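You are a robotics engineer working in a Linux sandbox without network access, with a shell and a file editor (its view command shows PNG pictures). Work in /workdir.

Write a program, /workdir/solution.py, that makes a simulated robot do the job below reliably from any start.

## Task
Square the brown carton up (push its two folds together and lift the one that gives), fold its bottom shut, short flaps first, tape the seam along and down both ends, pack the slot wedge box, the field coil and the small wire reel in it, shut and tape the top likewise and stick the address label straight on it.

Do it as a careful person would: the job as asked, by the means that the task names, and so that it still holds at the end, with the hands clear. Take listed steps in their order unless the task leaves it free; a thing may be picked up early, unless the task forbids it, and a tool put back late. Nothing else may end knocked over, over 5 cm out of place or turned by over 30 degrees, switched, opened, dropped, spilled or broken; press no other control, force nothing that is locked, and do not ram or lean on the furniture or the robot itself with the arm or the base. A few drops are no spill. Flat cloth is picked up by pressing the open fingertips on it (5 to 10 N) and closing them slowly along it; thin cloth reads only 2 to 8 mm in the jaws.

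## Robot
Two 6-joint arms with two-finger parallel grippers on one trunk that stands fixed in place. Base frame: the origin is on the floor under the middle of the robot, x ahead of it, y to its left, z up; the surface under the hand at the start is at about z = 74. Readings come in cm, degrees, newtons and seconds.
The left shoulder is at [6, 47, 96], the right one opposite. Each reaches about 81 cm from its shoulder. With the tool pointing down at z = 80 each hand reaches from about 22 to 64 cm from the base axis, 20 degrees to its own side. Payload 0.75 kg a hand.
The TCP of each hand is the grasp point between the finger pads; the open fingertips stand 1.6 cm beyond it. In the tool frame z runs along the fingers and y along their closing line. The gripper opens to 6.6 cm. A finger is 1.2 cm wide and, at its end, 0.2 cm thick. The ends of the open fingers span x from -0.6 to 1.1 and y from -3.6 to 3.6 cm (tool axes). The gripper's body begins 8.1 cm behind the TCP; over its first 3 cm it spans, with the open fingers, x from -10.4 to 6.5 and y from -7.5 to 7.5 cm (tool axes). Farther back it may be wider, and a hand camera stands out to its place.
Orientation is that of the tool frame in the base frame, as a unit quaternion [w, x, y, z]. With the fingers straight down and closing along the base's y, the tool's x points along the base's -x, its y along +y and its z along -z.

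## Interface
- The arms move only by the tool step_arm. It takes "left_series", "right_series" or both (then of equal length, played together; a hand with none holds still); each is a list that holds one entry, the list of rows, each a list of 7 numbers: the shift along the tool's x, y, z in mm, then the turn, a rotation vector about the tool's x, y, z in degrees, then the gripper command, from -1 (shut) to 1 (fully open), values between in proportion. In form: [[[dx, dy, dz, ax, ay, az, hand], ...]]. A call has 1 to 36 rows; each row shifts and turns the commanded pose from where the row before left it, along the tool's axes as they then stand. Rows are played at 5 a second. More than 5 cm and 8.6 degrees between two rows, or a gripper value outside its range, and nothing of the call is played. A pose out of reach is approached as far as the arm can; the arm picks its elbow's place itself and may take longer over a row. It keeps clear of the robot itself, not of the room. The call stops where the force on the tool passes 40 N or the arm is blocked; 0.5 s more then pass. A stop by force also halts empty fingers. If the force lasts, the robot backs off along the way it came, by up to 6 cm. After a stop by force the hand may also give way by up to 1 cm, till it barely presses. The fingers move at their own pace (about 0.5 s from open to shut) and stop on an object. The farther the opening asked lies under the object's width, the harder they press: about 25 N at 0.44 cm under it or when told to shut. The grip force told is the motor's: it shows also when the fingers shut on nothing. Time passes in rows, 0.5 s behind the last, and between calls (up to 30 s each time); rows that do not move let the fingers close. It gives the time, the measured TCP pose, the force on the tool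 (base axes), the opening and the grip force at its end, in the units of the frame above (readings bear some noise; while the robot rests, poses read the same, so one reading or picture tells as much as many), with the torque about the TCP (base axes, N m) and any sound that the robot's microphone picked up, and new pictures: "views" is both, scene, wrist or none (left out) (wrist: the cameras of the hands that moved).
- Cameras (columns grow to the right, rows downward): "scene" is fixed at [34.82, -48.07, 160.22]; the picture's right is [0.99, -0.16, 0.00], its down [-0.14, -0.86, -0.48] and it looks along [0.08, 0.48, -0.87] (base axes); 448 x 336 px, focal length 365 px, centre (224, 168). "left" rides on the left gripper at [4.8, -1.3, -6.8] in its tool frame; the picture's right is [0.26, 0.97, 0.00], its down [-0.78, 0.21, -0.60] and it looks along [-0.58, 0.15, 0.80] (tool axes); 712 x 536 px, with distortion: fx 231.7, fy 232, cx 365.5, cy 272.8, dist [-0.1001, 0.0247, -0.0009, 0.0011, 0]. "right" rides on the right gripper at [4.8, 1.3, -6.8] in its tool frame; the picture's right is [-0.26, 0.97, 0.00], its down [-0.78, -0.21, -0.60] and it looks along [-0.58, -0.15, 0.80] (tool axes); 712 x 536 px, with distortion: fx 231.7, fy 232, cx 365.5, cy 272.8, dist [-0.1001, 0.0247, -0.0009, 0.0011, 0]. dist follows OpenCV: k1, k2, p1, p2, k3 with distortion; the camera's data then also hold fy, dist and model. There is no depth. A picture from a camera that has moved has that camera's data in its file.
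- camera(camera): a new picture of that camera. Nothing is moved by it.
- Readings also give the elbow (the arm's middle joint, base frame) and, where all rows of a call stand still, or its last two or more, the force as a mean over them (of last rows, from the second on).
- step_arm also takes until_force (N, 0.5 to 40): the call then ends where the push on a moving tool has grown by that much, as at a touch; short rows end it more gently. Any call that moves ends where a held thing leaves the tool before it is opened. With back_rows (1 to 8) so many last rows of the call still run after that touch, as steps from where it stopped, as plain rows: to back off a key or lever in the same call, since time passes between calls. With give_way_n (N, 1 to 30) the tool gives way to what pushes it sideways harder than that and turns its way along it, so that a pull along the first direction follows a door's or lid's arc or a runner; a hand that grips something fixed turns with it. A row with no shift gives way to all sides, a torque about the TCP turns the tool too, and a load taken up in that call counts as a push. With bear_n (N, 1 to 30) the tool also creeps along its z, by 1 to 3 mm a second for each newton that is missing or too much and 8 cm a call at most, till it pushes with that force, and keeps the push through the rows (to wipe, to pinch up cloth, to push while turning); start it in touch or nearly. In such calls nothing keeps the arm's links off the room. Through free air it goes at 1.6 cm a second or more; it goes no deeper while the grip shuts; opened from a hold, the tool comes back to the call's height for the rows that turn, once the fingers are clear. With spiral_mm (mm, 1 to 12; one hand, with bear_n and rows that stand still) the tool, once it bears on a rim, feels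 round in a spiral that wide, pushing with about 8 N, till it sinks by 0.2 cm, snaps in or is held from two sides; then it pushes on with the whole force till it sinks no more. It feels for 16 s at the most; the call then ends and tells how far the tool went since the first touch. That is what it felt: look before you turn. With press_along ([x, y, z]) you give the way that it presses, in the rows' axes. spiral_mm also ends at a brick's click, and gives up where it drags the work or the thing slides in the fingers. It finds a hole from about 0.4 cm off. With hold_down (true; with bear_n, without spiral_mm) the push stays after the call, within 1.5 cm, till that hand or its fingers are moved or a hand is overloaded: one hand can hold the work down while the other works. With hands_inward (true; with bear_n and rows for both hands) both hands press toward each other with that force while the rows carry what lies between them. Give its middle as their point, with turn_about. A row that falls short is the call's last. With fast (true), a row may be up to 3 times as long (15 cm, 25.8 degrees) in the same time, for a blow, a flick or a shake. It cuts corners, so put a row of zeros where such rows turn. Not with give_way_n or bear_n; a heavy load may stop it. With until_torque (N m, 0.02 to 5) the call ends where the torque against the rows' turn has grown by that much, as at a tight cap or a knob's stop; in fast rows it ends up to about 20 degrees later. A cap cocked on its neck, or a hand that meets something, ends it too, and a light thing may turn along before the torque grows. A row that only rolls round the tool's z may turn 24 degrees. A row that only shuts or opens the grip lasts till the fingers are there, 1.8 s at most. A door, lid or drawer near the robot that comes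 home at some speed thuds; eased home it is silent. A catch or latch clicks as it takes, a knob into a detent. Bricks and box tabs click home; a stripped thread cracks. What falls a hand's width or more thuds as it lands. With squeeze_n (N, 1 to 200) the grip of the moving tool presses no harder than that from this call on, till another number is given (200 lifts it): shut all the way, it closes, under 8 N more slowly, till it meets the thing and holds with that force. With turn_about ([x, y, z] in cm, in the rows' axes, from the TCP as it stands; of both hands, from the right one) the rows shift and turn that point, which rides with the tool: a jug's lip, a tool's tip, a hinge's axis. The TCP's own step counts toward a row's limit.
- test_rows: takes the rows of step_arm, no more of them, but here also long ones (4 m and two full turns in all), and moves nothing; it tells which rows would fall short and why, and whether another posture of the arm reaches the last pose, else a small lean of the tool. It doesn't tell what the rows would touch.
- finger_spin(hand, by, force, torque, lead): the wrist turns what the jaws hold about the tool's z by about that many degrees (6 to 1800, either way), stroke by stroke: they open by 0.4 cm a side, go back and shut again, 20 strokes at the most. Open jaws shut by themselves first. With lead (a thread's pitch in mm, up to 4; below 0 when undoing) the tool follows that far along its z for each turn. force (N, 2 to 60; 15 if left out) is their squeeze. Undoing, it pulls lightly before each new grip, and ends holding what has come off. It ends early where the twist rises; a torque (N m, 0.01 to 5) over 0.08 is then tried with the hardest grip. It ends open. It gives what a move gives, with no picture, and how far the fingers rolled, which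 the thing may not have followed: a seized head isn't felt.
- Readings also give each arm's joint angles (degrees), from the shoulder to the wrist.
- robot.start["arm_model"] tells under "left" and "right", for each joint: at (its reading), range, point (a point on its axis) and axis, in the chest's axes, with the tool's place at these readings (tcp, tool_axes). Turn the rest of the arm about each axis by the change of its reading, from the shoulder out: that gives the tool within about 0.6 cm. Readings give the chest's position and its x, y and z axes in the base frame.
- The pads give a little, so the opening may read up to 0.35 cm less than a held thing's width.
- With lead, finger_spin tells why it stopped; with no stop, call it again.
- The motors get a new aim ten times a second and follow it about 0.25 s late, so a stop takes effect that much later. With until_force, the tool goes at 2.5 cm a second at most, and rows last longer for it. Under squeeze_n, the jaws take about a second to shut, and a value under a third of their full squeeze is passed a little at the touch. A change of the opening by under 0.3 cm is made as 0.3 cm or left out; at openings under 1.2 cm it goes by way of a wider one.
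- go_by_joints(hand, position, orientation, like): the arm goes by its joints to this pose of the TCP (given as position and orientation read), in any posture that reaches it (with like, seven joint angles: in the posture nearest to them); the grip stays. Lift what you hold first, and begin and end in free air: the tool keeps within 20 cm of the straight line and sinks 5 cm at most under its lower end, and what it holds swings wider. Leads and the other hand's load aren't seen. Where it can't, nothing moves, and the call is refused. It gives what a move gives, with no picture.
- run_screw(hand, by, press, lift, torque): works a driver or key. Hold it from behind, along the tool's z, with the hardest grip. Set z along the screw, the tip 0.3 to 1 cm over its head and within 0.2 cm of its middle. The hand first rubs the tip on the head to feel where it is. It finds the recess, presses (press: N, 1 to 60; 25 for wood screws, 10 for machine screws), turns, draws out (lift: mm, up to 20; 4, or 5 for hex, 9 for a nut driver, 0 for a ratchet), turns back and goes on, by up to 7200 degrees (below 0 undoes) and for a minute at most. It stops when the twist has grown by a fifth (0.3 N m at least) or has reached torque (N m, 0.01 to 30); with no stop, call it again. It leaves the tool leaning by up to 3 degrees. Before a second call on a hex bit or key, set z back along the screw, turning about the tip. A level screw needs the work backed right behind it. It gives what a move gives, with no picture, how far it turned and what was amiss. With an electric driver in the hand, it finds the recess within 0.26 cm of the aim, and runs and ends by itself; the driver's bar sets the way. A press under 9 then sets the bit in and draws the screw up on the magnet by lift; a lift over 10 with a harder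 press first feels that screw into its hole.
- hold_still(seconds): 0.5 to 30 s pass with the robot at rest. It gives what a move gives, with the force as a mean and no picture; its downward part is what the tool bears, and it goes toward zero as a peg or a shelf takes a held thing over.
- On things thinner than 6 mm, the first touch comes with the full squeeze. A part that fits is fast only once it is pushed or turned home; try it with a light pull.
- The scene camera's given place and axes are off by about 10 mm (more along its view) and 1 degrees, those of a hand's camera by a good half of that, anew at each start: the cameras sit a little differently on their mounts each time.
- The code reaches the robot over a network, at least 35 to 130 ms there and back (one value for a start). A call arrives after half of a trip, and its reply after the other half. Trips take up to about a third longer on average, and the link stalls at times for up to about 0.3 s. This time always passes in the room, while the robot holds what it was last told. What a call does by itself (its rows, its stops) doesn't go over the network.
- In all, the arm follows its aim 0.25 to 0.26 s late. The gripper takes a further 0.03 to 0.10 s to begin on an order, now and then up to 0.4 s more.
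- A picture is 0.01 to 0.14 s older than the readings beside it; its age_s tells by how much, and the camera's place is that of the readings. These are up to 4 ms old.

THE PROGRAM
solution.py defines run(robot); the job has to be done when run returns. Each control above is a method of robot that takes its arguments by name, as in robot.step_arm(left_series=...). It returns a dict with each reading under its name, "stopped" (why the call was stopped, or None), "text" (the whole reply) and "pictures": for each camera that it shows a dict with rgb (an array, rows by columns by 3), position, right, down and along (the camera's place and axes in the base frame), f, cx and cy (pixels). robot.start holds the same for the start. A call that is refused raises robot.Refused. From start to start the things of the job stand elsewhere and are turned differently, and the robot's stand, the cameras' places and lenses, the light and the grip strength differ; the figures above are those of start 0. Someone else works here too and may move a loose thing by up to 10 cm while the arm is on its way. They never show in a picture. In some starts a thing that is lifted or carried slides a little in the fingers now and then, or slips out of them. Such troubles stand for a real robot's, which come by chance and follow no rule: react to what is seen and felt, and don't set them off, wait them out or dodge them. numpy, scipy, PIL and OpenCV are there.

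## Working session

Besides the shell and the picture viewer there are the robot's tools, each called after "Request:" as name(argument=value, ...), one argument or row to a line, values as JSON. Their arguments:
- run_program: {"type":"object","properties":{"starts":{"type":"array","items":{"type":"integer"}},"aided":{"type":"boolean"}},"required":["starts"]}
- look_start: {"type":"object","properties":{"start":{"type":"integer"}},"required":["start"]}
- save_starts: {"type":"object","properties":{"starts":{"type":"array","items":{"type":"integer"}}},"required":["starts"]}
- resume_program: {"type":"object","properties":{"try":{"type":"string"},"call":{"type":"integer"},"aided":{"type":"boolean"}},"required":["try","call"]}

Start 0 reads:
clock: 0.0
left_position: [42.51, 24.99, 97.41]
left_orientation: [-0.007, 0.002, 1.0, 0.004]
left_wrist_force: [0.6, 1.3, 0.4]
left_wrist_torque: [0.03, 0.01, 0.01]
left_gripper_width: 6.6
left_grasp_force: 0.0
left_joint angles: [31.1, 15.1, 0.0, 86.5, 0.0, 79.4, 30.8]
left_elbow: [17.58, 40.0, 123.39]
right_position: [34.57, -6.82, 98.41]
right_orientation: [-0.004, -0.003, 1.0, -0.007]
right_wrist_force: [-0.1, 1.4, -0.5]
right_wrist_torque: [0.01, -0.02, 0.0]
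right_gripper_width: 6.6
right_grasp_force: 0.1
right_joint angles: [54.6, 28.8, 0.0, 63.3, 0.0, 89.0, 54.3]
right_elbow: [17.4, -31.01, 119.4]
chest position: [0.01, -0.01, 95.99]
chest axes: [[1.0, 0.0, 0.0], [0.0, 1.0, 0.0], [0.0, 0.0, 1.0]]
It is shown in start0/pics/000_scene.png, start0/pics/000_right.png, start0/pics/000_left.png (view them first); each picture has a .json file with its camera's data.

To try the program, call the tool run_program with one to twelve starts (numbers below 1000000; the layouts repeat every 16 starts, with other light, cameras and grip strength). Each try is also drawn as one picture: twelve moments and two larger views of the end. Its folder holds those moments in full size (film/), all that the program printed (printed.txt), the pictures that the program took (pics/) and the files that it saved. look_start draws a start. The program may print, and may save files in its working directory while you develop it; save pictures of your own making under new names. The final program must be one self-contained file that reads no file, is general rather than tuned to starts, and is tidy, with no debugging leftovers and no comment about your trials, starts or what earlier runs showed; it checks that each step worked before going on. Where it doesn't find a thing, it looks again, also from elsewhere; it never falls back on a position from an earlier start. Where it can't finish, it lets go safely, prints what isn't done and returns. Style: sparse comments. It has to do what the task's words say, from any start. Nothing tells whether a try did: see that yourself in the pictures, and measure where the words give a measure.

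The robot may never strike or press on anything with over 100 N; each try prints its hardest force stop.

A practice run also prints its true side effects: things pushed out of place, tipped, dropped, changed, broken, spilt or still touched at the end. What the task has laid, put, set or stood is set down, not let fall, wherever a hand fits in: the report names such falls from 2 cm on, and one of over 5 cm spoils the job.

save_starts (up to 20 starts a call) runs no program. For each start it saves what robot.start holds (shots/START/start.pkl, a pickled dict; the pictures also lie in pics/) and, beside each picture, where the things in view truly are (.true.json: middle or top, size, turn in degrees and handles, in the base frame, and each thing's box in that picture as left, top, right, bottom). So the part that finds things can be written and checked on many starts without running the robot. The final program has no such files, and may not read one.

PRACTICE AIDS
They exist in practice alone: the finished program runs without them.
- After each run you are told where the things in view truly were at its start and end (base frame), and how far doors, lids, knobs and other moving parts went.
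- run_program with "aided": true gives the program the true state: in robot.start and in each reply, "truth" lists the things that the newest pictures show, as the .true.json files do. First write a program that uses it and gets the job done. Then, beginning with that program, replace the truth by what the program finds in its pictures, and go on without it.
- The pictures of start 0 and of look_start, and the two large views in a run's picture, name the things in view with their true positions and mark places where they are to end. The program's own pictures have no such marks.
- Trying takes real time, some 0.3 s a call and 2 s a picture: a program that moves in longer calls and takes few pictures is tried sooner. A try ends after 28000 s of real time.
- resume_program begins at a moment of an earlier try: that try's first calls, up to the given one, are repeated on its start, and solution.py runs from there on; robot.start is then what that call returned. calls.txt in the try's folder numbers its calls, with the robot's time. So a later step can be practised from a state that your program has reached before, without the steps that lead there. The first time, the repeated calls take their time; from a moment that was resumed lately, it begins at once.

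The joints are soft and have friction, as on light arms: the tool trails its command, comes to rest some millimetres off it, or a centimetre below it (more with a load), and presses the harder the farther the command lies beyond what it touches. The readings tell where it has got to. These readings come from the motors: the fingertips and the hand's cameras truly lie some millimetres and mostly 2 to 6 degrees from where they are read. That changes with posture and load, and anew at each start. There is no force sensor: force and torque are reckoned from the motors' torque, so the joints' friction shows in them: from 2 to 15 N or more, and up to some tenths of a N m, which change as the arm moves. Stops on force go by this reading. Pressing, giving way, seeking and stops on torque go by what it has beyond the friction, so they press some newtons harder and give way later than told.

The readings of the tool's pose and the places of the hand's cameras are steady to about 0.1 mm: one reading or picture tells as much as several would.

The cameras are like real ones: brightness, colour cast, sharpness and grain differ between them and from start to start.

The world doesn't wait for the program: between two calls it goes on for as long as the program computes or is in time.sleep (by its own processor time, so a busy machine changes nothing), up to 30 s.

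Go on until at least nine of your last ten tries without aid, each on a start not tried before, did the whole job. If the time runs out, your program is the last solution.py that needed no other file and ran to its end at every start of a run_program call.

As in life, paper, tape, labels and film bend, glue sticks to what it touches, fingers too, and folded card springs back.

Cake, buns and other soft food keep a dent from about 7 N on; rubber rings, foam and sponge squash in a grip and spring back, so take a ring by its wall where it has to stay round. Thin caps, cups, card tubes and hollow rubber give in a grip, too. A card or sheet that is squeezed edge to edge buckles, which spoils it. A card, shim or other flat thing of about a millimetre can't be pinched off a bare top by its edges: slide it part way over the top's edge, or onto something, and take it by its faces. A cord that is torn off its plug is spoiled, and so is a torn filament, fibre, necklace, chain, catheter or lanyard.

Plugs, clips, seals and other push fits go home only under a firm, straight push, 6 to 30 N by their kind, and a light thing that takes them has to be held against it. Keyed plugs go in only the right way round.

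```bash
cd /workdir; ls -laR . | head -50; cat start0/pics/*.json; nproc; free -g; python3 -V; pip list 2>/dev/null | head -50
```

```text
.:
total 16
drwxr-xr-x  4 agent agent 4096 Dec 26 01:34 .
drwxr-xr-x 22 root  root  4096 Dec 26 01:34 ..
drwxr-xr-x  2 agent agent 4096 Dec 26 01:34 pics
drwxr-xr-x  3 agent agent 4096 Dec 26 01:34 start0

./pics:
total 8
drwxr-xr-x 2 agent agent 4096 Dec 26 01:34 .
drwxr-xr-x 4 agent agent 4096 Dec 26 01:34 ..

./start0:
total 12
drwxr-xr-x 3 agent agent 4096 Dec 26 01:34 .
drwxr-xr-x 4 agent agent 4096 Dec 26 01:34 ..
drwxr-xr-x 2 agent agent 4096 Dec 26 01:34 pics

./start0/pics:
total 1148
drwxr-xr-x 2 agent agent   4096 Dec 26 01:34 .
drwxr-xr-x 3 agent agent   4096 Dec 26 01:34 ..
-rw-r--r-- 1 agent agent    274 Jan  1  1970 000_left.json
-rw-r--r-- 1 agent agent 424716 Jan  1  1970 000_left.png
-rw-r--r-- 1 agent agent    275 Jan  1  1970 000_right.json
-rw-r--r-- 1 agent agent 461170 Jan  1  1970 000_right.png
-rw-r--r-- 1 agent agent    196 Jan  1  1970 000_scene.json
-rw-r--r-- 1 agent agent 266068 Jan  1  1970 000_scene.png
{"position": [37.82, 23.7, 104.22], "right": [-0.2516, 0.9677, 0.0119], "down": [0.7842, 0.1966, 0.5885], "along": [0.5672, 0.1574, -0.8084], "f": 231.7, "cx": 365.5, "cy": 272.8, "fy": 232.0, "dist": [-0.1001, 0.0247, -0.0009, 0.0011, 0], "model": "radial", "age_s": 0.078}{"position": [29.97, -5.6, 105.22], "right": [0.2521, 0.9675, -0.0162], "down": [0.7817, -0.1938, 0.5928], "along": [0.5703, -0.1621, -0.8052], "f": 231.7, "cx": 365.5, "cy": 272.8, "fy": 232.0, "dist": [-0.1001, 0.0247, -0.0009, 0.0011, 0], "model": "radial", "age_s": 0.09}{"position": [34.82, -48.07, 160.22], "right": [0.9867, -0.1623, 0.0], "down": [-0.142, -0.8633, -0.4842], "along": [0.0786, 0.4778, -0.8749], "f": 365.3, "cx": 224.0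, "cy": 168.0, "age_s": 0.102}2
               total        used        free      shared  buff/cache   available
Mem:               3           0           3           0           0           3
Swap:              0           0           0
Python 3.13.15
```

View /workdir/start0/pics/000_scene.png

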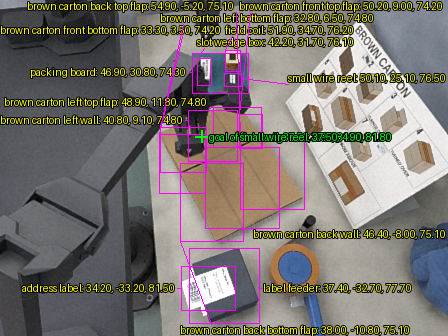

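View /workdir/start0/pics/000_right.png

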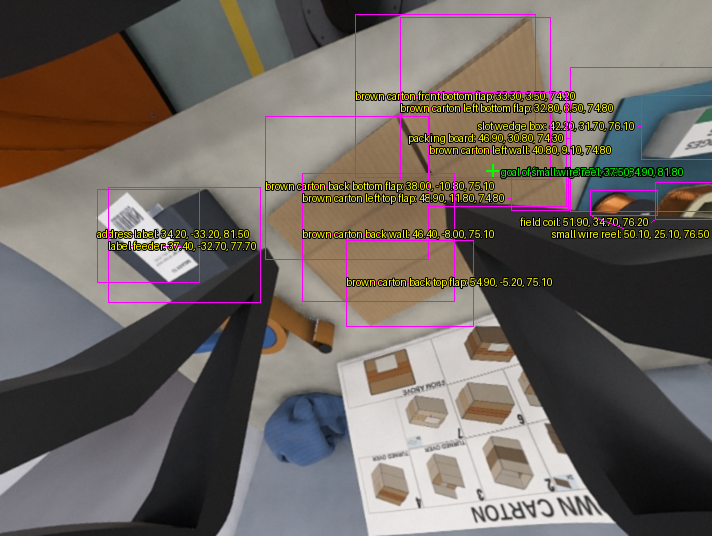

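View /workdir/start0/pics/000_left.png

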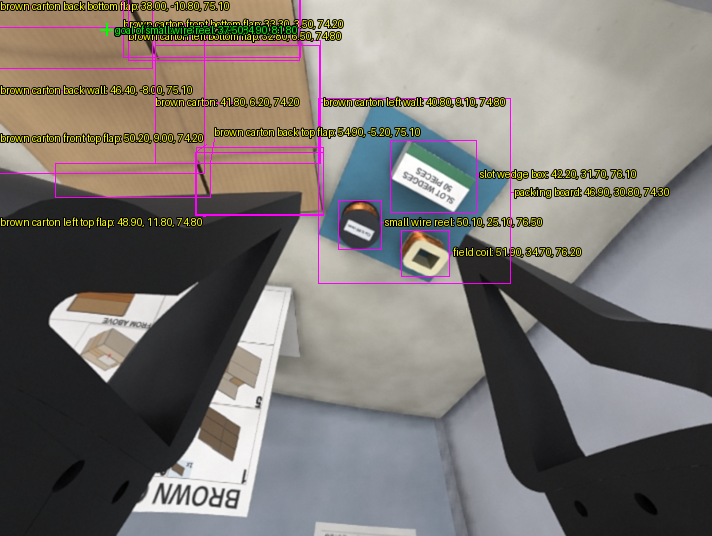

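Request:
save_starts(
  starts=[0,1,2,3,4,5,6,7,8,9,10,11,12,13,14,15],
)

```text
shots/0: start.pkl, pics/000_scene.true.json, pics/000_right.true.json, pics/000_left.true.json
shots/1: start.pkl, pics/000_scene.true.json, pics/000_right.true.json, pics/000_left.true.json
shots/2: start.pkl, pics/000_scene.true.json, pics/000_right.true.json, pics/000_left.true.json
shots/3: start.pkl, pics/000_scene.true.json, pics/000_right.true.json, pics/000_left.true.json
shots/4: start.pkl, pics/000_scene.true.json, pics/000_right.true.json, pics/000_left.true.json
shots/5: start.pkl, pics/000_scene.true.json, pics/000_right.true.json, pics/000_left.true.json
shots/6: start.pkl, pics/000_scene.true.json, pics/000_right.true.json, pics/000_left.true.json
shots/7: start.pkl, pics/000_scene.true.json, pics/000_right.true.json, pics/000_left.true.json
shots/8: start.pkl, pics/000_scene.true.json, pics/000_right.true.json, pics/000_left.true.json
shots/9: start.pkl, pics/000_scene.true.json, pics/000_right.true.json, pics/000_left.true.json
shots/10: start.pkl, pics/000_scene.true.json, pics/000_right.true.json, pics/000_left.true.json
shots/11: start.pkl, pics/000_scene.true.json, pics/000_right.true.json, pics/000_left.true.json
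shots/12: start.pkl, pics/000_scene.true.json, pics/000_right.true.json, pics/000_left.true.json
shots/13: start.pkl, pics/000_scene.true.json, pics/000_right.true.json, pics/000_left.true.json
shots/14: start.pkl, pics/000_scene.true.json, pics/000_right.true.json, pics/000_left.true.json
shots/15: start.pkl, pics/000_scene.true.json, pics/000_right.true.json, pics/000_left.true.json
```

```bash
cd /workdir; ls -R shots/0; cat shots/0/pics/000_scene.true.json; echo; python3 -c "
import pickle
s=pickle.load(open('shots/0/start.pkl','rb'))
for k,v in s.items():
    if k=='pictures':
        for c,p in v.items(): print(c,{a:(b if a!='rgb' else b.shape) for a,b in p.items()})
    else: print(k,':',v)
"
```

```text
shots/0:
pics
start.pkl

shots/0/pics:
000_left.json
000_left.png
000_left.true.json
000_right.json
000_right.png
000_right.true.json
000_scene.json
000_scene.png
000_scene.true.json
{"time_s": 0.0, "things": [{"name": "brown carton", "centre": [41.8, 6.2, 74.2], "size": [21.0, 10.1, 0.4], "yaw": -72.0, "tilt": 0, "foot_top_z": [74.0, 74.3]}, {"name": "slot wedge box", "centre": [42.2, 31.7, 76.1], "size": [8.5, 4.2, 3.0], "yaw": -101.0, "tilt": 0, "foot_top_z": [74.6, 77.6], "box": [197, 58, 211, 85]}, {"name": "brown carton inside", "top": [37.5, 4.9, 81.8], "size": [19.8, 13.8], "yaw": -72.0}, {"name": "field coil", "centre": [51.9, 34.7, 76.2], "size": [5.2, 4.2, 3.2], "yaw": -101.0, "tilt": 0, "foot_top_z": [74.6, 77.8], "box": [225, 50, 240, 71]}, {"name": "small wire reel", "centre": [50.1, 25.1, 76.5], "size": [5.2, 5.2, 3.8], "yaw": -101.0, "tilt": 0, "foot_top_z": [74.6, 78.4], "box": [224, 73, 241, 86]}, {"name": "address label", "centre": [34.2, -33.2, 81.5], "size": [6.0, 10.0, 0.0], "yaw": -80.0, "tilt": 0, "foot_top_z": [81.4, 81.6], "box": [181,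 266, 235, 310]}, {"name": "brown carton back bottom flap", "centre": [38.0, -10.8, 75.1], "handles": [[36.2, -14.9, 75.1]], "moves": "turns", "axis": [0.31, -0.95, 0.0], "pivot": [41.6, -9.6, 75.1], "now": 0.0, "shut_open": [90.0, 0.0], "box": [180, 163, 243, 241]}, {"name": "packing board", "centre": [46.9, 30.8, 74.3], "size": [19.0, 18.0, 0.6], "yaw": -101.0, "tilt": 0, "foot_top_z": [74.0, 74.6], "box": [192, 53, 248, 93]}, {"name": "brown carton back wall", "centre": [46.4, -8.0, 75.1], "moves": "turns", "axis": [-0.95, -0.31, 0.0], "pivot": [49.7, -18.0, 74.9], "now": 178.0, "shut_open": [90.0, 0.0], "box": [205, 147, 279, 228]}, {"name": "brown carton front bottom flap", "centre": [33.3, 3.5, 74.2], "handles": [[29.4, 5.8, 74.2]], "moves": "turns", "axis": [-0.31, 0.95, 0.0], "pivot": [37.0, 4.7, 74.2], "now": 0.0, "shut_open": [90.0, 0.0], "box": [159, 134, 205, 193]}, {"name": "brown carton left top flap", "centre": [48.9, 11.8, 74.8], "handles": [[51.7, 12.7, 74.8]], "moves": "turns", "axis": [-0.31, 0.95, -0.03], "pivot": [45.3, 10.6, 74.8], "now": 0.0, "shut_open": [90.0, 0.0], "box": [213, 107, 261, 147]}, {"name": "brown carton left bottom flap", "centre": [32.8, 6.5, 74.8], "handles": [[30.7, 3.3, 74.9]], "moves": "turns", "axis": [0.31, -0.95, 0.03], "pivot": [36.4, 7.6, 74.8], "now": 0.0, "shut_open": [90.0, 0.0], "box": [160, 127, 206, 172]}, {"name": "brown carton left wall", "centre": [40.8, 9.1, 74.8], "moves": "turns", "axis": [-0.95, -0.31, 0.0], "pivot": [43.2, 2.0, 74.9], "now": 2.0, "shut_open": [90.0, 0.0], "box": [188, 110, 237, 161]}, {"name": "brown carton front top flap", "centre": [50.2, 9.0, 74.2], "handles": [[53.0, 9.9, 74.2]], "moves": "turns", "axis": [0.31, -0.95, 0.0], "pivot": [46.6, 7.8, 74.2], "now": 0.0, "shut_open": [90.0, 0.0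], "box": [239, 114, 262, 148]}, {"name": "brown carton back top flap", "centre": [54.9, -5.2, 75.1], "handles": [[57.7, -4.3, 75.1]], "moves": "turns", "axis": [-0.31, 0.95, 0.0], "pivot": [51.3, -6.4, 75.1], "now": 0.0, "shut_open": [90.0, 0.0], "box": [240, 137, 304, 209]}, {"name": "label feeder", "centre": [37.4, -32.7, 77.7], "size": [12.0, 11.8, 7.5], "yaw": -80.0, "tilt": 0, "foot_top_z": [74.0, 81.5], "box": [189, 248, 259, 323]}]}
stopped : None
text : clock: 0.0
left_position: [42.51, 24.99, 97.41]
left_orientation: [-0.007, 0.002, 1.0, 0.004]
left_wrist_force: [0.6, 1.3, 0.4]
left_wrist_torque: [0.03, 0.01, 0.01]
left_gripper_width: 6.6
left_grasp_force: 0.0
left_joint angles: [31.1, 15.1, 0.0, 86.5, 0.0, 79.4, 30.8]
left_elbow: [17.58, 40.0, 123.39]
right_position: [34.57, -6.82, 98.41]
right_orientation: [-0.004, -0.003, 1.0, -0.007]
right_wrist_force: [-0.1, 1.4, -0.5]
right_wrist_torque: [0.01, -0.02, 0.0]
right_gripper_width: 6.6
right_grasp_force: 0.1
right_joint angles: [54.6, 28.8, 0.0, 63.3, 0.0, 89.0, 54.3]
right_elbow: [17.4, -31.01, 119.4]
chest position: [0.01, -0.01, 95.99]
chest axes: [[1.0, 0.0, 0.0], [0.0, 1.0, 0.0], [0.0, 0.0, 1.0]]
clock : 0.0
left_position : [42.51, 24.99, 97.41]
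left_orientation : [-0.007, 0.002, 1.0, 0.004]
left_wrist_force : [0.6, 1.3, 0.4]
left_wrist_torque : [0.03, 0.01, 0.01]
left_gripper_width : 6.6
left_grasp_force : 0.0
left_joint angles : [31.1, 15.1, 0.0, 86.5, 0.0, 79.4, 30.8]
left_elbow : [17.58, 40.0, 123.39]
right_position : [34.57, -6.82, 98.41]
right_orientation : [-0.004, -0.003, 1.0, -0.007]
right_wrist_force : [-0.1, 1.4, -0.5]
right_wrist_torque : [0.01, -0.02, 0.0]
right_gripper_width : 6.6
right_grasp_force : 0.1
right_joint angles : [54.6, 28.8, 0.0, 63.3, 0.0, 89.0, 54.3]
right_elbow : [17.4, -31.01, 119.4]
chest position : [0.01, -0.01, 95.99]
chest axes : [[1.0, 0.0, 0.0], [0.0, 1.0, 0.0], [0.0, 0.0, 1.0]]
scene {'position': array([ 34.82, -48.07, 160.22]), 'right': array([ 0.9867, -0.1623,  0.    ]), 'down': array([-0.142 , -0.8633, -0.4842]), 'along': array([ 0.0786,  0.4778, -0.8749]), 'f': 365.3, 'cx': 224.0, 'cy': 168.0, 'age_s': 0.102, 'rgb': (336, 448, 3)}
right {'position': array([ 29.97,  -5.6 , 105.22]), 'right': array([ 0.2521,  0.9675, -0.0162]), 'down': array([ 0.7817, -0.1938,  0.5928]), 'along': array([ 0.5703, -0.1621, -0.8052]), 'f': 231.7, 'cx': 365.5, 'cy': 272.8, 'fy': 232.0, 'dist': array([-0.1001,  0.0247, -0.0009,  0.0011,  0.    ]), 'model': 'radial', 'age_s': 0.09, 'rgb': (536, 712, 3)}
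left {'position': array([ 37.82,  23.7 , 104.22]), 'right': array([-0.2516,  0.9677,  0.0119]), 'down': array([0.7842, 0.1966, 0.5885]), 'along': array([ 0.5672,  0.1574, -0.8084]), 'f': 231.7, 'cx': 365.5, 'cy': 272.8, 'fy': 232.0, 'dist': array([-0.1001,  0.0247, -0.0009,  0.0011,  0.    ]), 'model': 'radial', 'age_s': 0.078, 'rgb': (536, 712, 3)}
arm_model : {'left': {'at': [31.07, 15.1, 0.0, 86.49, -0.02, 79.35, 30.82], 'range': [[-175.0, 175.0], [-104.0, 70.0], [0.0, 0.0], [2.0, 178.0], [-175.0, 175.0], [-105.0, 126.0], [-175.0, 175.0]], 'point': [[6.0, 47.0, -4.81], [6.0, 47.0, 0.0], [6.0, 47.0, 0.0], [17.62, 40.0, 27.41], [34.4, 29.89, 23.4], [42.79, 24.83, 21.39], [42.65, 24.92, 10.91]], 'axis': [[0.0, 0.0, -1.0], [0.5161, 0.8565, 0.0], [0.0, 0.0, 0.0], [0.5161, 0.8565, 0.0], [-0.8391, 0.5056, 0.2009], [0.5161, 0.8565, 0.0003], [0.0139, -0.0087, 0.9999]], 'slides': [False, False, False, False, False, False, False], 'tcp': [42.52, 25.01, 1.41], 'tool_axes': [[-0.9999, 0.0035, 0.0132], [0.0036, 1.0, 0.0087], [-0.0131, 0.0087, -0.9999]]}, 'right': {'at': [54.6, 28.76, 0.0, 63.26, -0.02, 88.98, 54.29], 'range': [[-175.0, 175.0], [-104.0, 70.0], [0.0, 0.0], [2.0, 178.0], [-175.0, 175.0], [-105.0, 126.0], [-175.0, 175.0]], 'point': [[6.0, -47.0, -4.8], [6.0, -47.0, 0.0], [6.0, -47.0, 0.0], [17.39, -30.98, 23.43], [28.97, -14.69, 22.73], [34.76, -6.54, 22.38], [34.65, -6.69, 11.91]], 'axis': [[0.0, 0.0, 1.0], [-0.8151, 0.5794, 0.0], [0.0, 0.0, 0.0], [-0.8151, 0.5794, 0.0], [0.579, 0.8146, -0.0352], [-0.8151, 0.5793, -0.0003], [-0.0098, -0.0143, -0.9998]], 'slides': [False, False, False, False, False, False, False], 'tcp': [34.57, -6.83, 2.41], 'tool_axes': [[-0.9999, -0.0045, 0.0091], [-0.0046, 0.9999, -0.0143], [-0.009, -0.0143, -0.9999]]}}
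```

```bash
cd /workdir; mkdir -p tmp; python3 -c "
import pickle,numpy as np
from PIL import Image
ims=[]
for i in range(16):
    s=pickle.load(open(f'shots/{i}/start.pkl','rb'))
    ims.append(s['pictures']['scene']['rgb'])
    print(i,s['left_position'],s['right_position'],s['chest position'],s['pictures']['scene']['position'],s['pictures']['scene']['along'],s['pictures']['scene']['f'],s['arm_model']['left']['point'][1])
g=np.vstack([np.hstack(ims[r*4:r*4+4]) for r in range(4)])
Image.fromarray(g).save('tmp/all.png')
s=pickle.load(open('shots/0/start.pkl','rb'))
Image.fromarray(s['pictures']['scene']['rgb']).resize((448*3,336*3),Image.LANCZOS).save('tmp/s0.png')
Image.fromarray(s['pictures']['right']['rgb']).rotate(180).resize((712*2,536*2),Image.LANCZOS).save('tmp/r0.png')
"
```

```text
0 [42.51, 24.99, 97.41] [34.57, -6.82, 98.41] [0.01, -0.01, 95.99] [ 34.82 -48.07 160.22] [ 0.0786  0.4778 -0.8749] 365.3 [6.0, 47.0, 0.0]
1 [32.71, 31.53, 103.68] [28.74, -2.12, 103.93] [0.01, 0.0, 96.02] [ 12.31  47.44 158.1 ] [ 0.3388 -0.4583 -0.8217] 446.9 [6.0, 47.0, 0.0]
2 [43.27, 28.16, 103.04] [28.02, -6.8, 106.96] [-0.0, 0.01, 96.01] [ 21.01   4.22 175.75] [ 0.2076 -0.0483 -0.977 ] 389.7 [6.0, 47.0, 0.0]
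3 [43.41, 31.84, 97.32] [28.21, -6.13, 105.8] [0.0, 0.0, 96.0] [ 27.72  50.78 158.07] [ 0.1776 -0.4863 -0.8555] 403.1 [6.0, 47.0, 0.0]
4 [35.05, 22.7, 103.52] [34.57, -7.0, 102.53] [-0.01, -0.0, 96.0] [-18.09 -75.43 217.45] [ 0.3579  0.4431 -0.8219] 461.6 [6.0, 47.0, 0.0]
5 [39.51, 24.51, 101.58] [28.17, -6.15, 104.44] [0.01, -0.0, 96.0] [-38.16 -68.11 213.06] [ 0.486   0.4079 -0.7729] 461.6 [6.0, 47.0, 0.0]
6 [34.37, 29.28, 98.05] [34.92, -4.83, 102.74] [-0.0, 0.0, 96.01] [ 21.72 -54.72 150.6 ] [ 0.1956  0.5884 -0.7846] 409.1 [6.0, 47.0, 0.0]
7 [38.96, 28.26, 100.89] [28.37, -4.88, 104.64] [0.01, 0.0, 95.99] [ 17.14 -50.81 150.6 ] [ 0.2487  0.5689 -0.7839] 406.3 [6.0, 47.0, 0.0]
8 [42.22, 31.38, 97.92] [33.94, -9.21, 99.04] [0.0, -0.01, 95.99] [ 20.72 -20.88 170.8 ] [ 0.2411  0.1959 -0.9505] 397.8 [6.0, 47.0, 0.0]
9 [35.36, 31.66, 104.03] [35.02, -3.91, 101.94] [0.01, -0.02, 96.01] [-16.9  -49.75 181.23] [ 0.4893  0.4162 -0.7664] 461.6 [6.0, 47.0, 0.0]
10 [33.63, 24.86, 107.63] [34.73, -5.98, 100.42] [0.0, 0.02, 96.0] [ 21.13 -57.45 146.65] [ 0.2269  0.6517 -0.7237] 360.1 [6.0, 47.0, 0.0]
11 [32.58, 26.25, 106.25] [28.76, -2.04, 94.88] [0.0, 0.0, 96.01] [  7.26  45.58 157.37] [ 0.3982 -0.4364 -0.8069] 424.0 [6.0, 47.0, 0.0]
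12 [44.19, 33.42, 98.12] [28.84, -1.63, 105.55] [-0.01, -0.01, 96.0] [ 15.28 -55.12 145.4 ] [ 0.285   0.6123 -0.7375] 422.8 [6.0, 47.0, 0.0]
13 [34.63, 23.32, 108.05] [28.81, -1.44, 103.54] [-0.01, -0.01, 96.0] [ 39.18 -54.94 152.14] [ 0.087   0.6114 -0.7865] 337.9 [6.0, 47.0, 0.0]
14 [35.0, 22.72, 103.16] [35.12, -2.66, 99.34] [0.0, -0.02, 96.02] [ 34.97 -47.22 160.56] [ 0.0857  0.4839 -0.8709] 358.3 [6.0, 47.0, 0.0]
15 [40.68, 37.49, 98.19] [34.44, -7.34, 101.52] [0.0, 0.01, 96.01] [ 14.58  14.14 170.16] [ 0.3043 -0.085  -0.9488] 419.2 [6.0, 47.0, 0.0]
```

View /workdir/tmp/all.png

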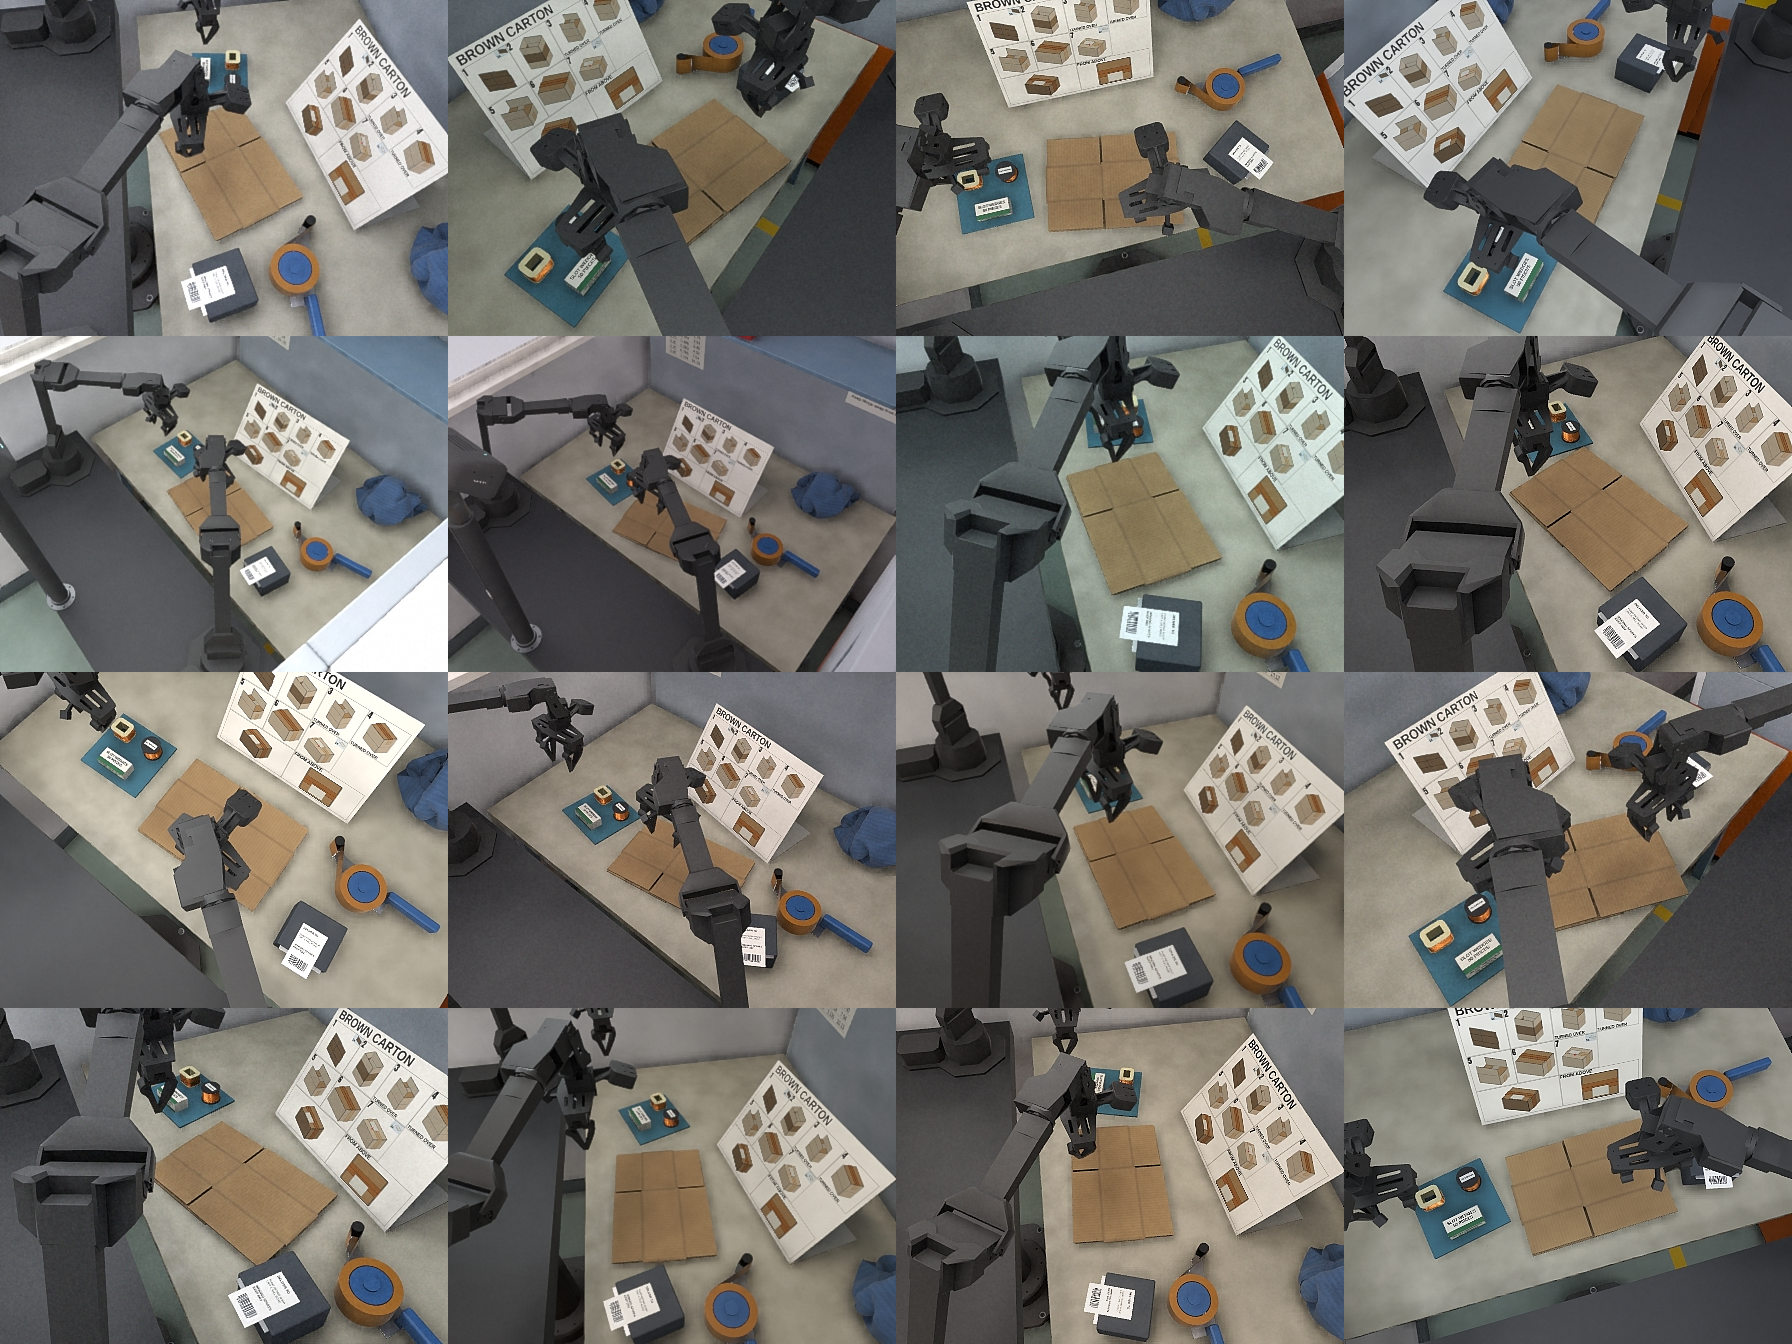

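View /workdir/tmp/s0.png

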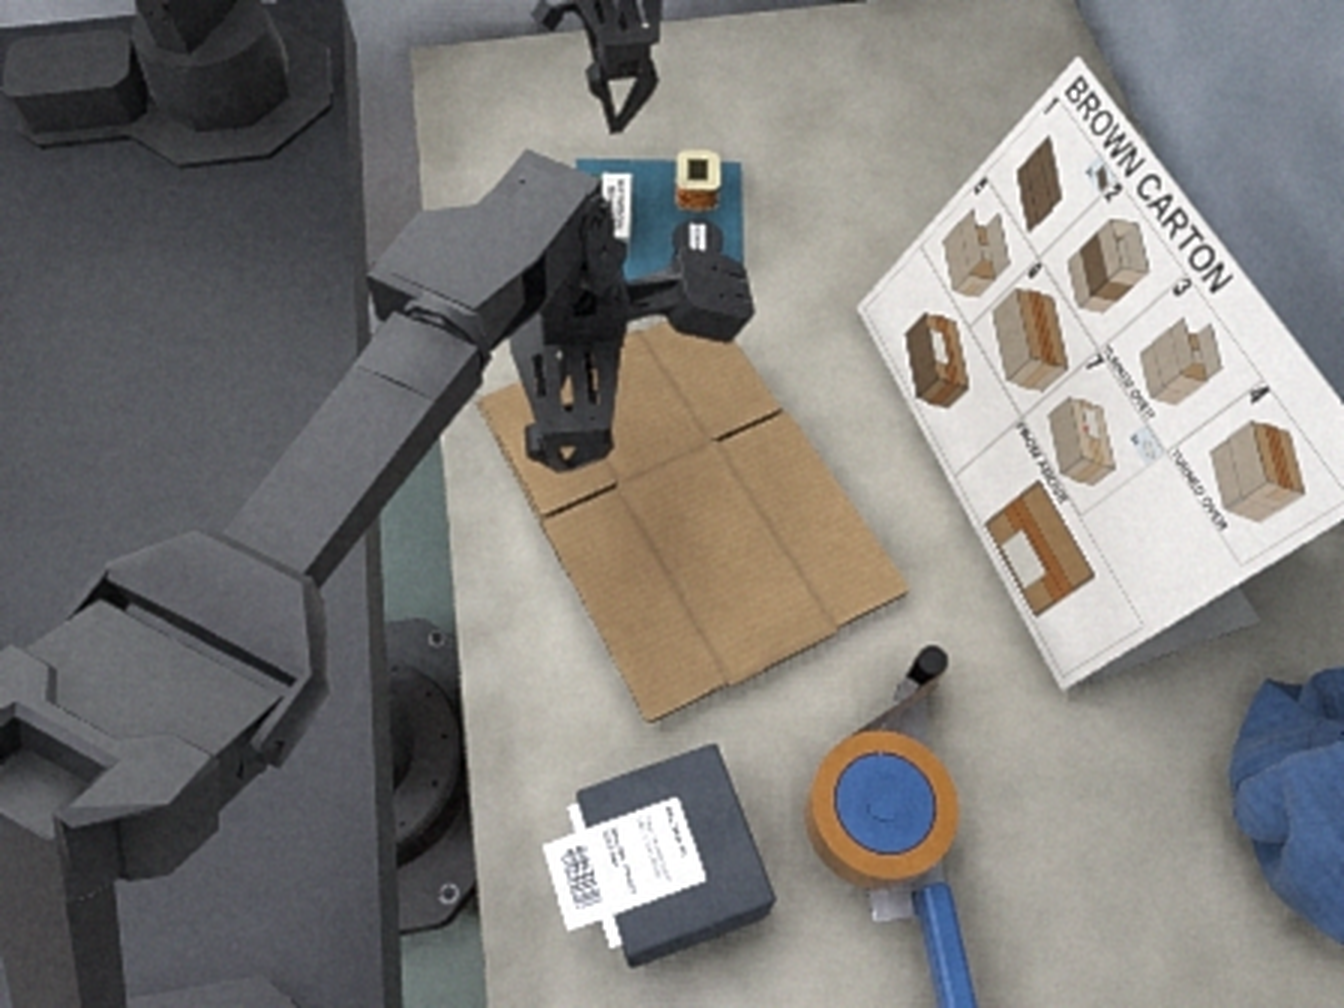

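View /workdir/tmp/r0.png

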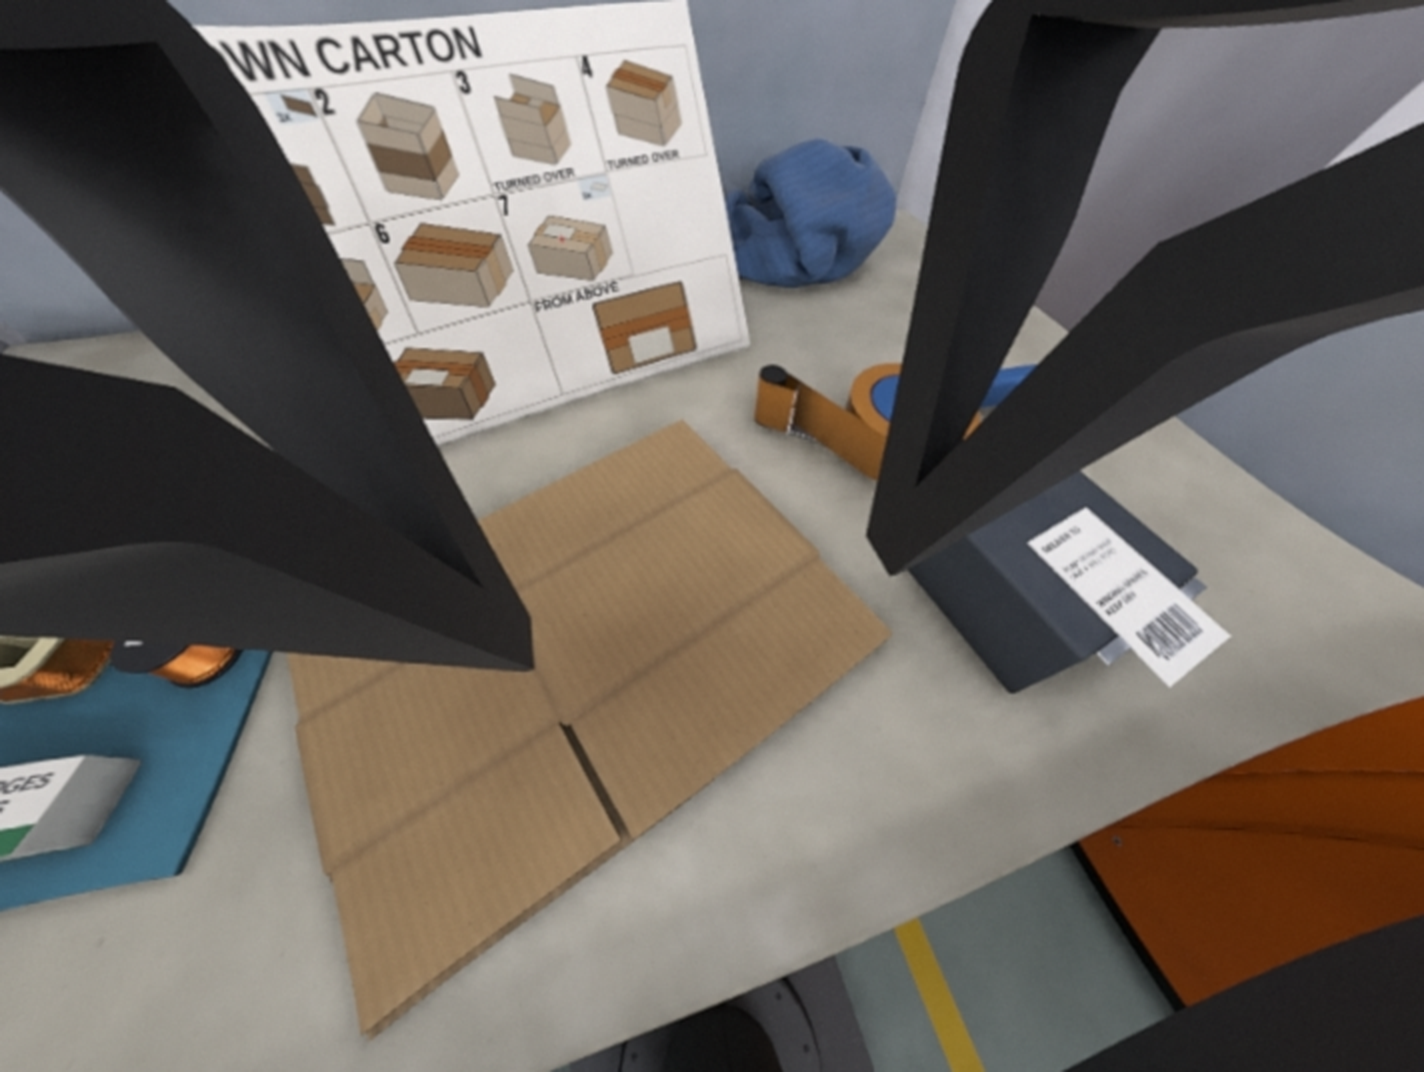

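```bash
cd /workdir; python3 -c "
import json
names=set()
for i in range(16):
    T={}
    for c in ['scene','left','right']:
        for t in json.load(open(f'shots/{i}/pics/000_{c}.true.json'))['things']:
            T[t['name']]=t; names.add(t['name'])
    print('--',i)
    for n in ['brown carton','slot wedge box','field coil','small wire reel','address label','label feeder','packing board']+[n for n in T if 'tape' in n or 'gun' in n]:
        if n in T: t=T[n]; print('  ',n,t.get('centre'),t.get('size'),t.get('yaw'))
print(names)
" | grep -v 'packing board\|feeder' | head -120
```

```text
-- 0
   brown carton [41.8, 6.2, 74.2] [21.0, 10.1, 0.4] -72.0
   slot wedge box [42.2, 31.7, 76.1] [8.5, 4.2, 3.0] -101.0
   field coil [51.9, 34.7, 76.2] [5.2, 4.2, 3.2] -101.0
   small wire reel [50.1, 25.1, 76.5] [5.2, 5.2, 3.8] -101.0
   address label [34.2, -33.2, 81.5] [6.0, 10.0, 0.0] -80.0
-- 1
   brown carton [42.4, 7.5, 74.2] [21.0, 10.1, 0.4] -103.0
   slot wedge box [43.6, 32.5, 76.1] [8.5, 4.2, 3.0] -88.0
   field coil [52.4, 37.7, 76.2] [5.2, 4.2, 3.2] -88.0
   small wire reel [52.7, 27.9, 76.5] [5.2, 5.2, 3.8] -88.0
   address label [36.6, -31.2, 81.5] [6.0, 10.0, 0.0] -101.0
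-- 2
   brown carton [42.0, 6.8, 74.2] [21.0, 10.1, 0.4] -101.0
   slot wedge box [40.4, 31.4, 76.1] [8.5, 4.2, 3.0] -91.0
   field coil [49.5, 36.1, 76.2] [5.2, 4.2, 3.2] -91.0
   small wire reel [49.4, 26.3, 76.5] [5.2, 5.2, 3.8] -91.0
   address label [36.4, -35.7, 81.5] [6.0, 10.0, 0.0] -56.0
-- 3
   brown carton [46.5, 6.7, 74.2] [21.0, 10.1, 0.4] -94.0
   slot wedge box [43.7, 32.4, 76.1] [8.5, 4.2, 3.0] -95.0
   field coil [53.1, 36.3, 76.2] [5.2, 4.2, 3.2] -95.0
   small wire reel [52.2, 26.6, 76.5] [5.2, 5.2, 3.8] -95.0
   address label [33.7, -32.3, 81.5] [6.0, 10.0, 0.0] -100.0
-- 4
   brown carton [42.6, 7.3, 74.2] [21.0, 10.1, 0.4] -97.0
   slot wedge box [43.0, 30.0, 76.1] [8.5, 4.2, 3.0] -88.0
   field coil [51.9, 35.1, 76.2] [5.2, 4.2, 3.2] -88.0
   small wire reel [52.1, 25.3, 76.5] [5.2, 5.2, 3.8] -88.0
   address label [33.4, -30.9, 81.5] [6.0, 10.0, 0.0] -100.0
-- 5
   brown carton [41.8, 6.2, 74.2] [21.0, 10.1, 0.4] -79.0
   slot wedge box [42.3, 30.9, 76.1] [8.5, 4.2, 3.0] -99.0
   field coil [52.0, 34.2, 76.2] [5.2, 4.2, 3.2] -99.0
   small wire reel [50.4, 24.5, 76.5] [5.2, 5.2, 3.8] -99.0
   address label [36.5, -31.8, 81.5] [6.0, 10.0, 0.0] -102.0
-- 6
   brown carton [41.5, 6.7, 74.2] [21.0, 10.1, 0.4] -86.0
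   slot wedge box [41.9, 33.3, 76.1] [8.5, 4.2, 3.0] -100.0
   field coil [51.5, 36.6, 76.2] [5.2, 4.2, 3.2] -100.0
   small wire reel [49.9, 26.9, 76.5] [5.2, 5.2, 3.8] -100.0
   address label [34.7, -29.9, 81.5] [6.0, 10.0, 0.0] -114.0
-- 7
   brown carton [43.4, 7.6, 74.2] [21.0, 10.1, 0.4] -73.0
   slot wedge box [41.4, 30.9, 76.1] [8.5, 4.2, 3.0] -90.0
   field coil [50.4, 35.8, 76.2] [5.2, 4.2, 3.2] -90.0
   small wire reel [50.4, 26.0, 76.5] [5.2, 5.2, 3.8] -90.0
   address label [36.4, -30.2, 81.5] [6.0, 10.0, 0.0] -77.0
-- 8
   brown carton [46.4, 6.7, 74.2] [21.0, 10.1, 0.4] -86.0
   slot wedge box [42.7, 32.4, 76.1] [8.5, 4.2, 3.0] -86.0
   field coil [51.3, 37.8, 76.2] [5.2, 4.2, 3.2] -86.0
   small wire reel [52.0, 28.0, 76.5] [5.2, 5.2, 3.8] -86.0
   address label [35.3, -33.2, 81.5] [6.0, 10.0, 0.0] -82.0
-- 9
   brown carton [45.4, 7.6, 74.2] [21.0, 10.1, 0.4] -81.0
   slot wedge box [41.5, 34.0, 76.1] [8.5, 4.2, 3.0] -99.0
   field coil [51.1, 37.3, 76.2] [5.2, 4.2, 3.2] -99.0
   small wire reel [49.6, 27.7, 76.5] [5.2, 5.2, 3.8] -99.0
   address label [35.3, -31.1, 81.5] [6.0, 10.0, 0.0] -56.0
-- 10
   brown carton [44.3, 7.2, 74.2] [21.0, 10.1, 0.4] -88.0
   slot wedge box [40.8, 30.8, 76.1] [8.5, 4.2, 3.0] -87.0
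   field coil [49.5, 36.1, 76.2] [5.2, 4.2, 3.2] -87.0
   small wire reel [50.0, 26.3, 76.5] [5.2, 5.2, 3.8] -87.0
   address label [35.6, -31.9, 81.5] [6.0, 10.0, 0.0] -89.0
-- 11
   slot wedge box [41.8, 34.1, 76.1] [8.5, 4.2, 3.0] -100.0
   field coil [51.5, 37.3, 76.2] [5.2, 4.2, 3.2] -100.0
   small wire reel [49.8, 27.6, 76.5] [5.2, 5.2, 3.8] -100.0
   address label [37.2, -32.2, 81.5] [6.0, 10.0, 0.0] -101.0
   blue tape gun [55.7, -35.9, 76.9] [30.7, 12.5, 5.8] 89.0
-- 12
   brown carton [42.1, 7.0, 74.2] [21.0, 10.1, 0.4] -70.0
   slot wedge box [41.7, 33.4, 76.1] [8.5, 4.2, 3.0] -77.0
   field coil [49.4, 40.0, 76.2] [5.2, 4.2, 3.2] -77.0
   small wire reel [51.5, 30.5, 76.5] [5.2, 5.2, 3.8] -77.0
   address label [34.7, -29.2, 81.5] [6.0, 10.0, 0.0] -90.0
-- 13
   brown carton [44.2, 6.5, 74.2] [21.0, 10.1, 0.4] -95.0
   slot wedge box [41.1, 31.1, 76.1] [8.5, 4.2, 3.0] -72.0
   field coil [48.1, 38.5, 76.2] [5.2, 4.2, 3.2] -72.0
   small wire reel [51.2, 29.2, 76.5] [5.2, 5.2, 3.8] -72.0
   address label [34.0, -30.5, 81.5] [6.0, 10.0, 0.0] -77.0
-- 14
   brown carton [44.7, 8.4, 74.2] [21.0, 10.1, 0.4] -94.0
   slot wedge box [42.9, 34.4, 76.1] [8.5, 4.2, 3.0] -106.0
   field coil [52.8, 36.6, 76.2] [5.2, 4.2, 3.2] -106.0
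   small wire reel [50.2, 27.1, 76.5] [5.2, 5.2, 3.8] -106.0
   address label [36.8, -32.1, 81.5] [6.0, 10.0, 0.0] -109.0
-- 15
   brown carton [42.4, 6.6, 74.2] [21.0, 10.1, 0.4] -88.0
   slot wedge box [40.8, 29.5, 76.1] [8.5, 4.2, 3.0] -78.0
   field coil [48.6, 36.1, 76.2] [5.2, 4.2, 3.2] -78.0
   small wire reel [50.6, 26.5, 76.5] [5.2, 5.2, 3.8] -78.0
   address label [36.8, -28.8, 81.5] [6.0, 10.0, 0.0] -102.0
```

```bash
cd /workdir; python3 -c "
import json
names=set()
for i in range(16):
    T={}
    for c in ['scene','left','right']:
        for t in json.load(open(f'shots/{i}/pics/000_{c}.true.json'))['things']:
            T[t['name']]=t; names.add(t['name'])
    if i==11:
        for t in T.values(): print(t)
    print(i,T['label feeder']['centre'],T['label feeder']['yaw'],T['packing board']['centre'])
print(names)
"
```

```text
0 [37.4, -32.7, 77.7] -80.0 [46.9, 30.8, 74.3]
1 [39.9, -31.8, 77.7] -101.0 [48.4, 32.7, 74.3]
2 [39.1, -33.8, 77.7] -56.0 [45.2, 31.3, 74.3]
3 [37.0, -32.9, 77.7] -100.0 [48.5, 31.9, 74.3]
4 [36.6, -31.5, 77.7] -100.0 [47.8, 30.2, 74.3]
5 [39.7, -32.5, 77.7] -102.0 [47.0, 30.1, 74.3]Traceback (most recent call last):
  File "<string>", line 11, in <module>
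    print(i,T['label feeder']['centre'],T['label feeder']['yaw'],T['packing board']['centre'])
            ~^^^^^^^^^^^^^^^^
KeyError: 'label feeder'
```

Request:
look_start(
  start=11,
)

```text
clock: 0.0
left_position: [32.58, 26.25, 106.25]
left_orientation: [-0.004, 0.002, 1.0, 0.005]
left_wrist_force: [0.2, -0.4, 0.7]
left_wrist_torque: [0.03, 0.01, 0.01]
left_gripper_width: 6.6
left_grasp_force: 0.0
left_joint angles: [38.1, -3.7, 0.0, 93.9, -0.1, 90.6, 37.9]
left_elbow: [9.21, 44.49, 126.29]
right_position: [28.76, -2.04, 94.88]
right_orientation: [-0.003, -0.003, 1.0, -0.008]
right_wrist_force: [0.3, 0.2, 0.3]
right_wrist_torque: [0.0, -0.01, 0.01]
right_gripper_width: 6.6
right_grasp_force: 0.0
right_joint angles: [63.2, 32.0, 0.0, 64.6, 0.0, 84.4, 62.8]
right_elbow: [15.4, -28.31, 118.31]
chest position: [0.0, 0.0, 96.01]
chest axes: [[1.0, -0.0002, 0.0], [0.0002, 1.0, 0.0], [0.0, 0.0, 1.0]]
pictures: runs/002_start11/pics/000_scene.png, runs/002_start11/pics/000_right.png, runs/002_start11/pics/000_left.png
```

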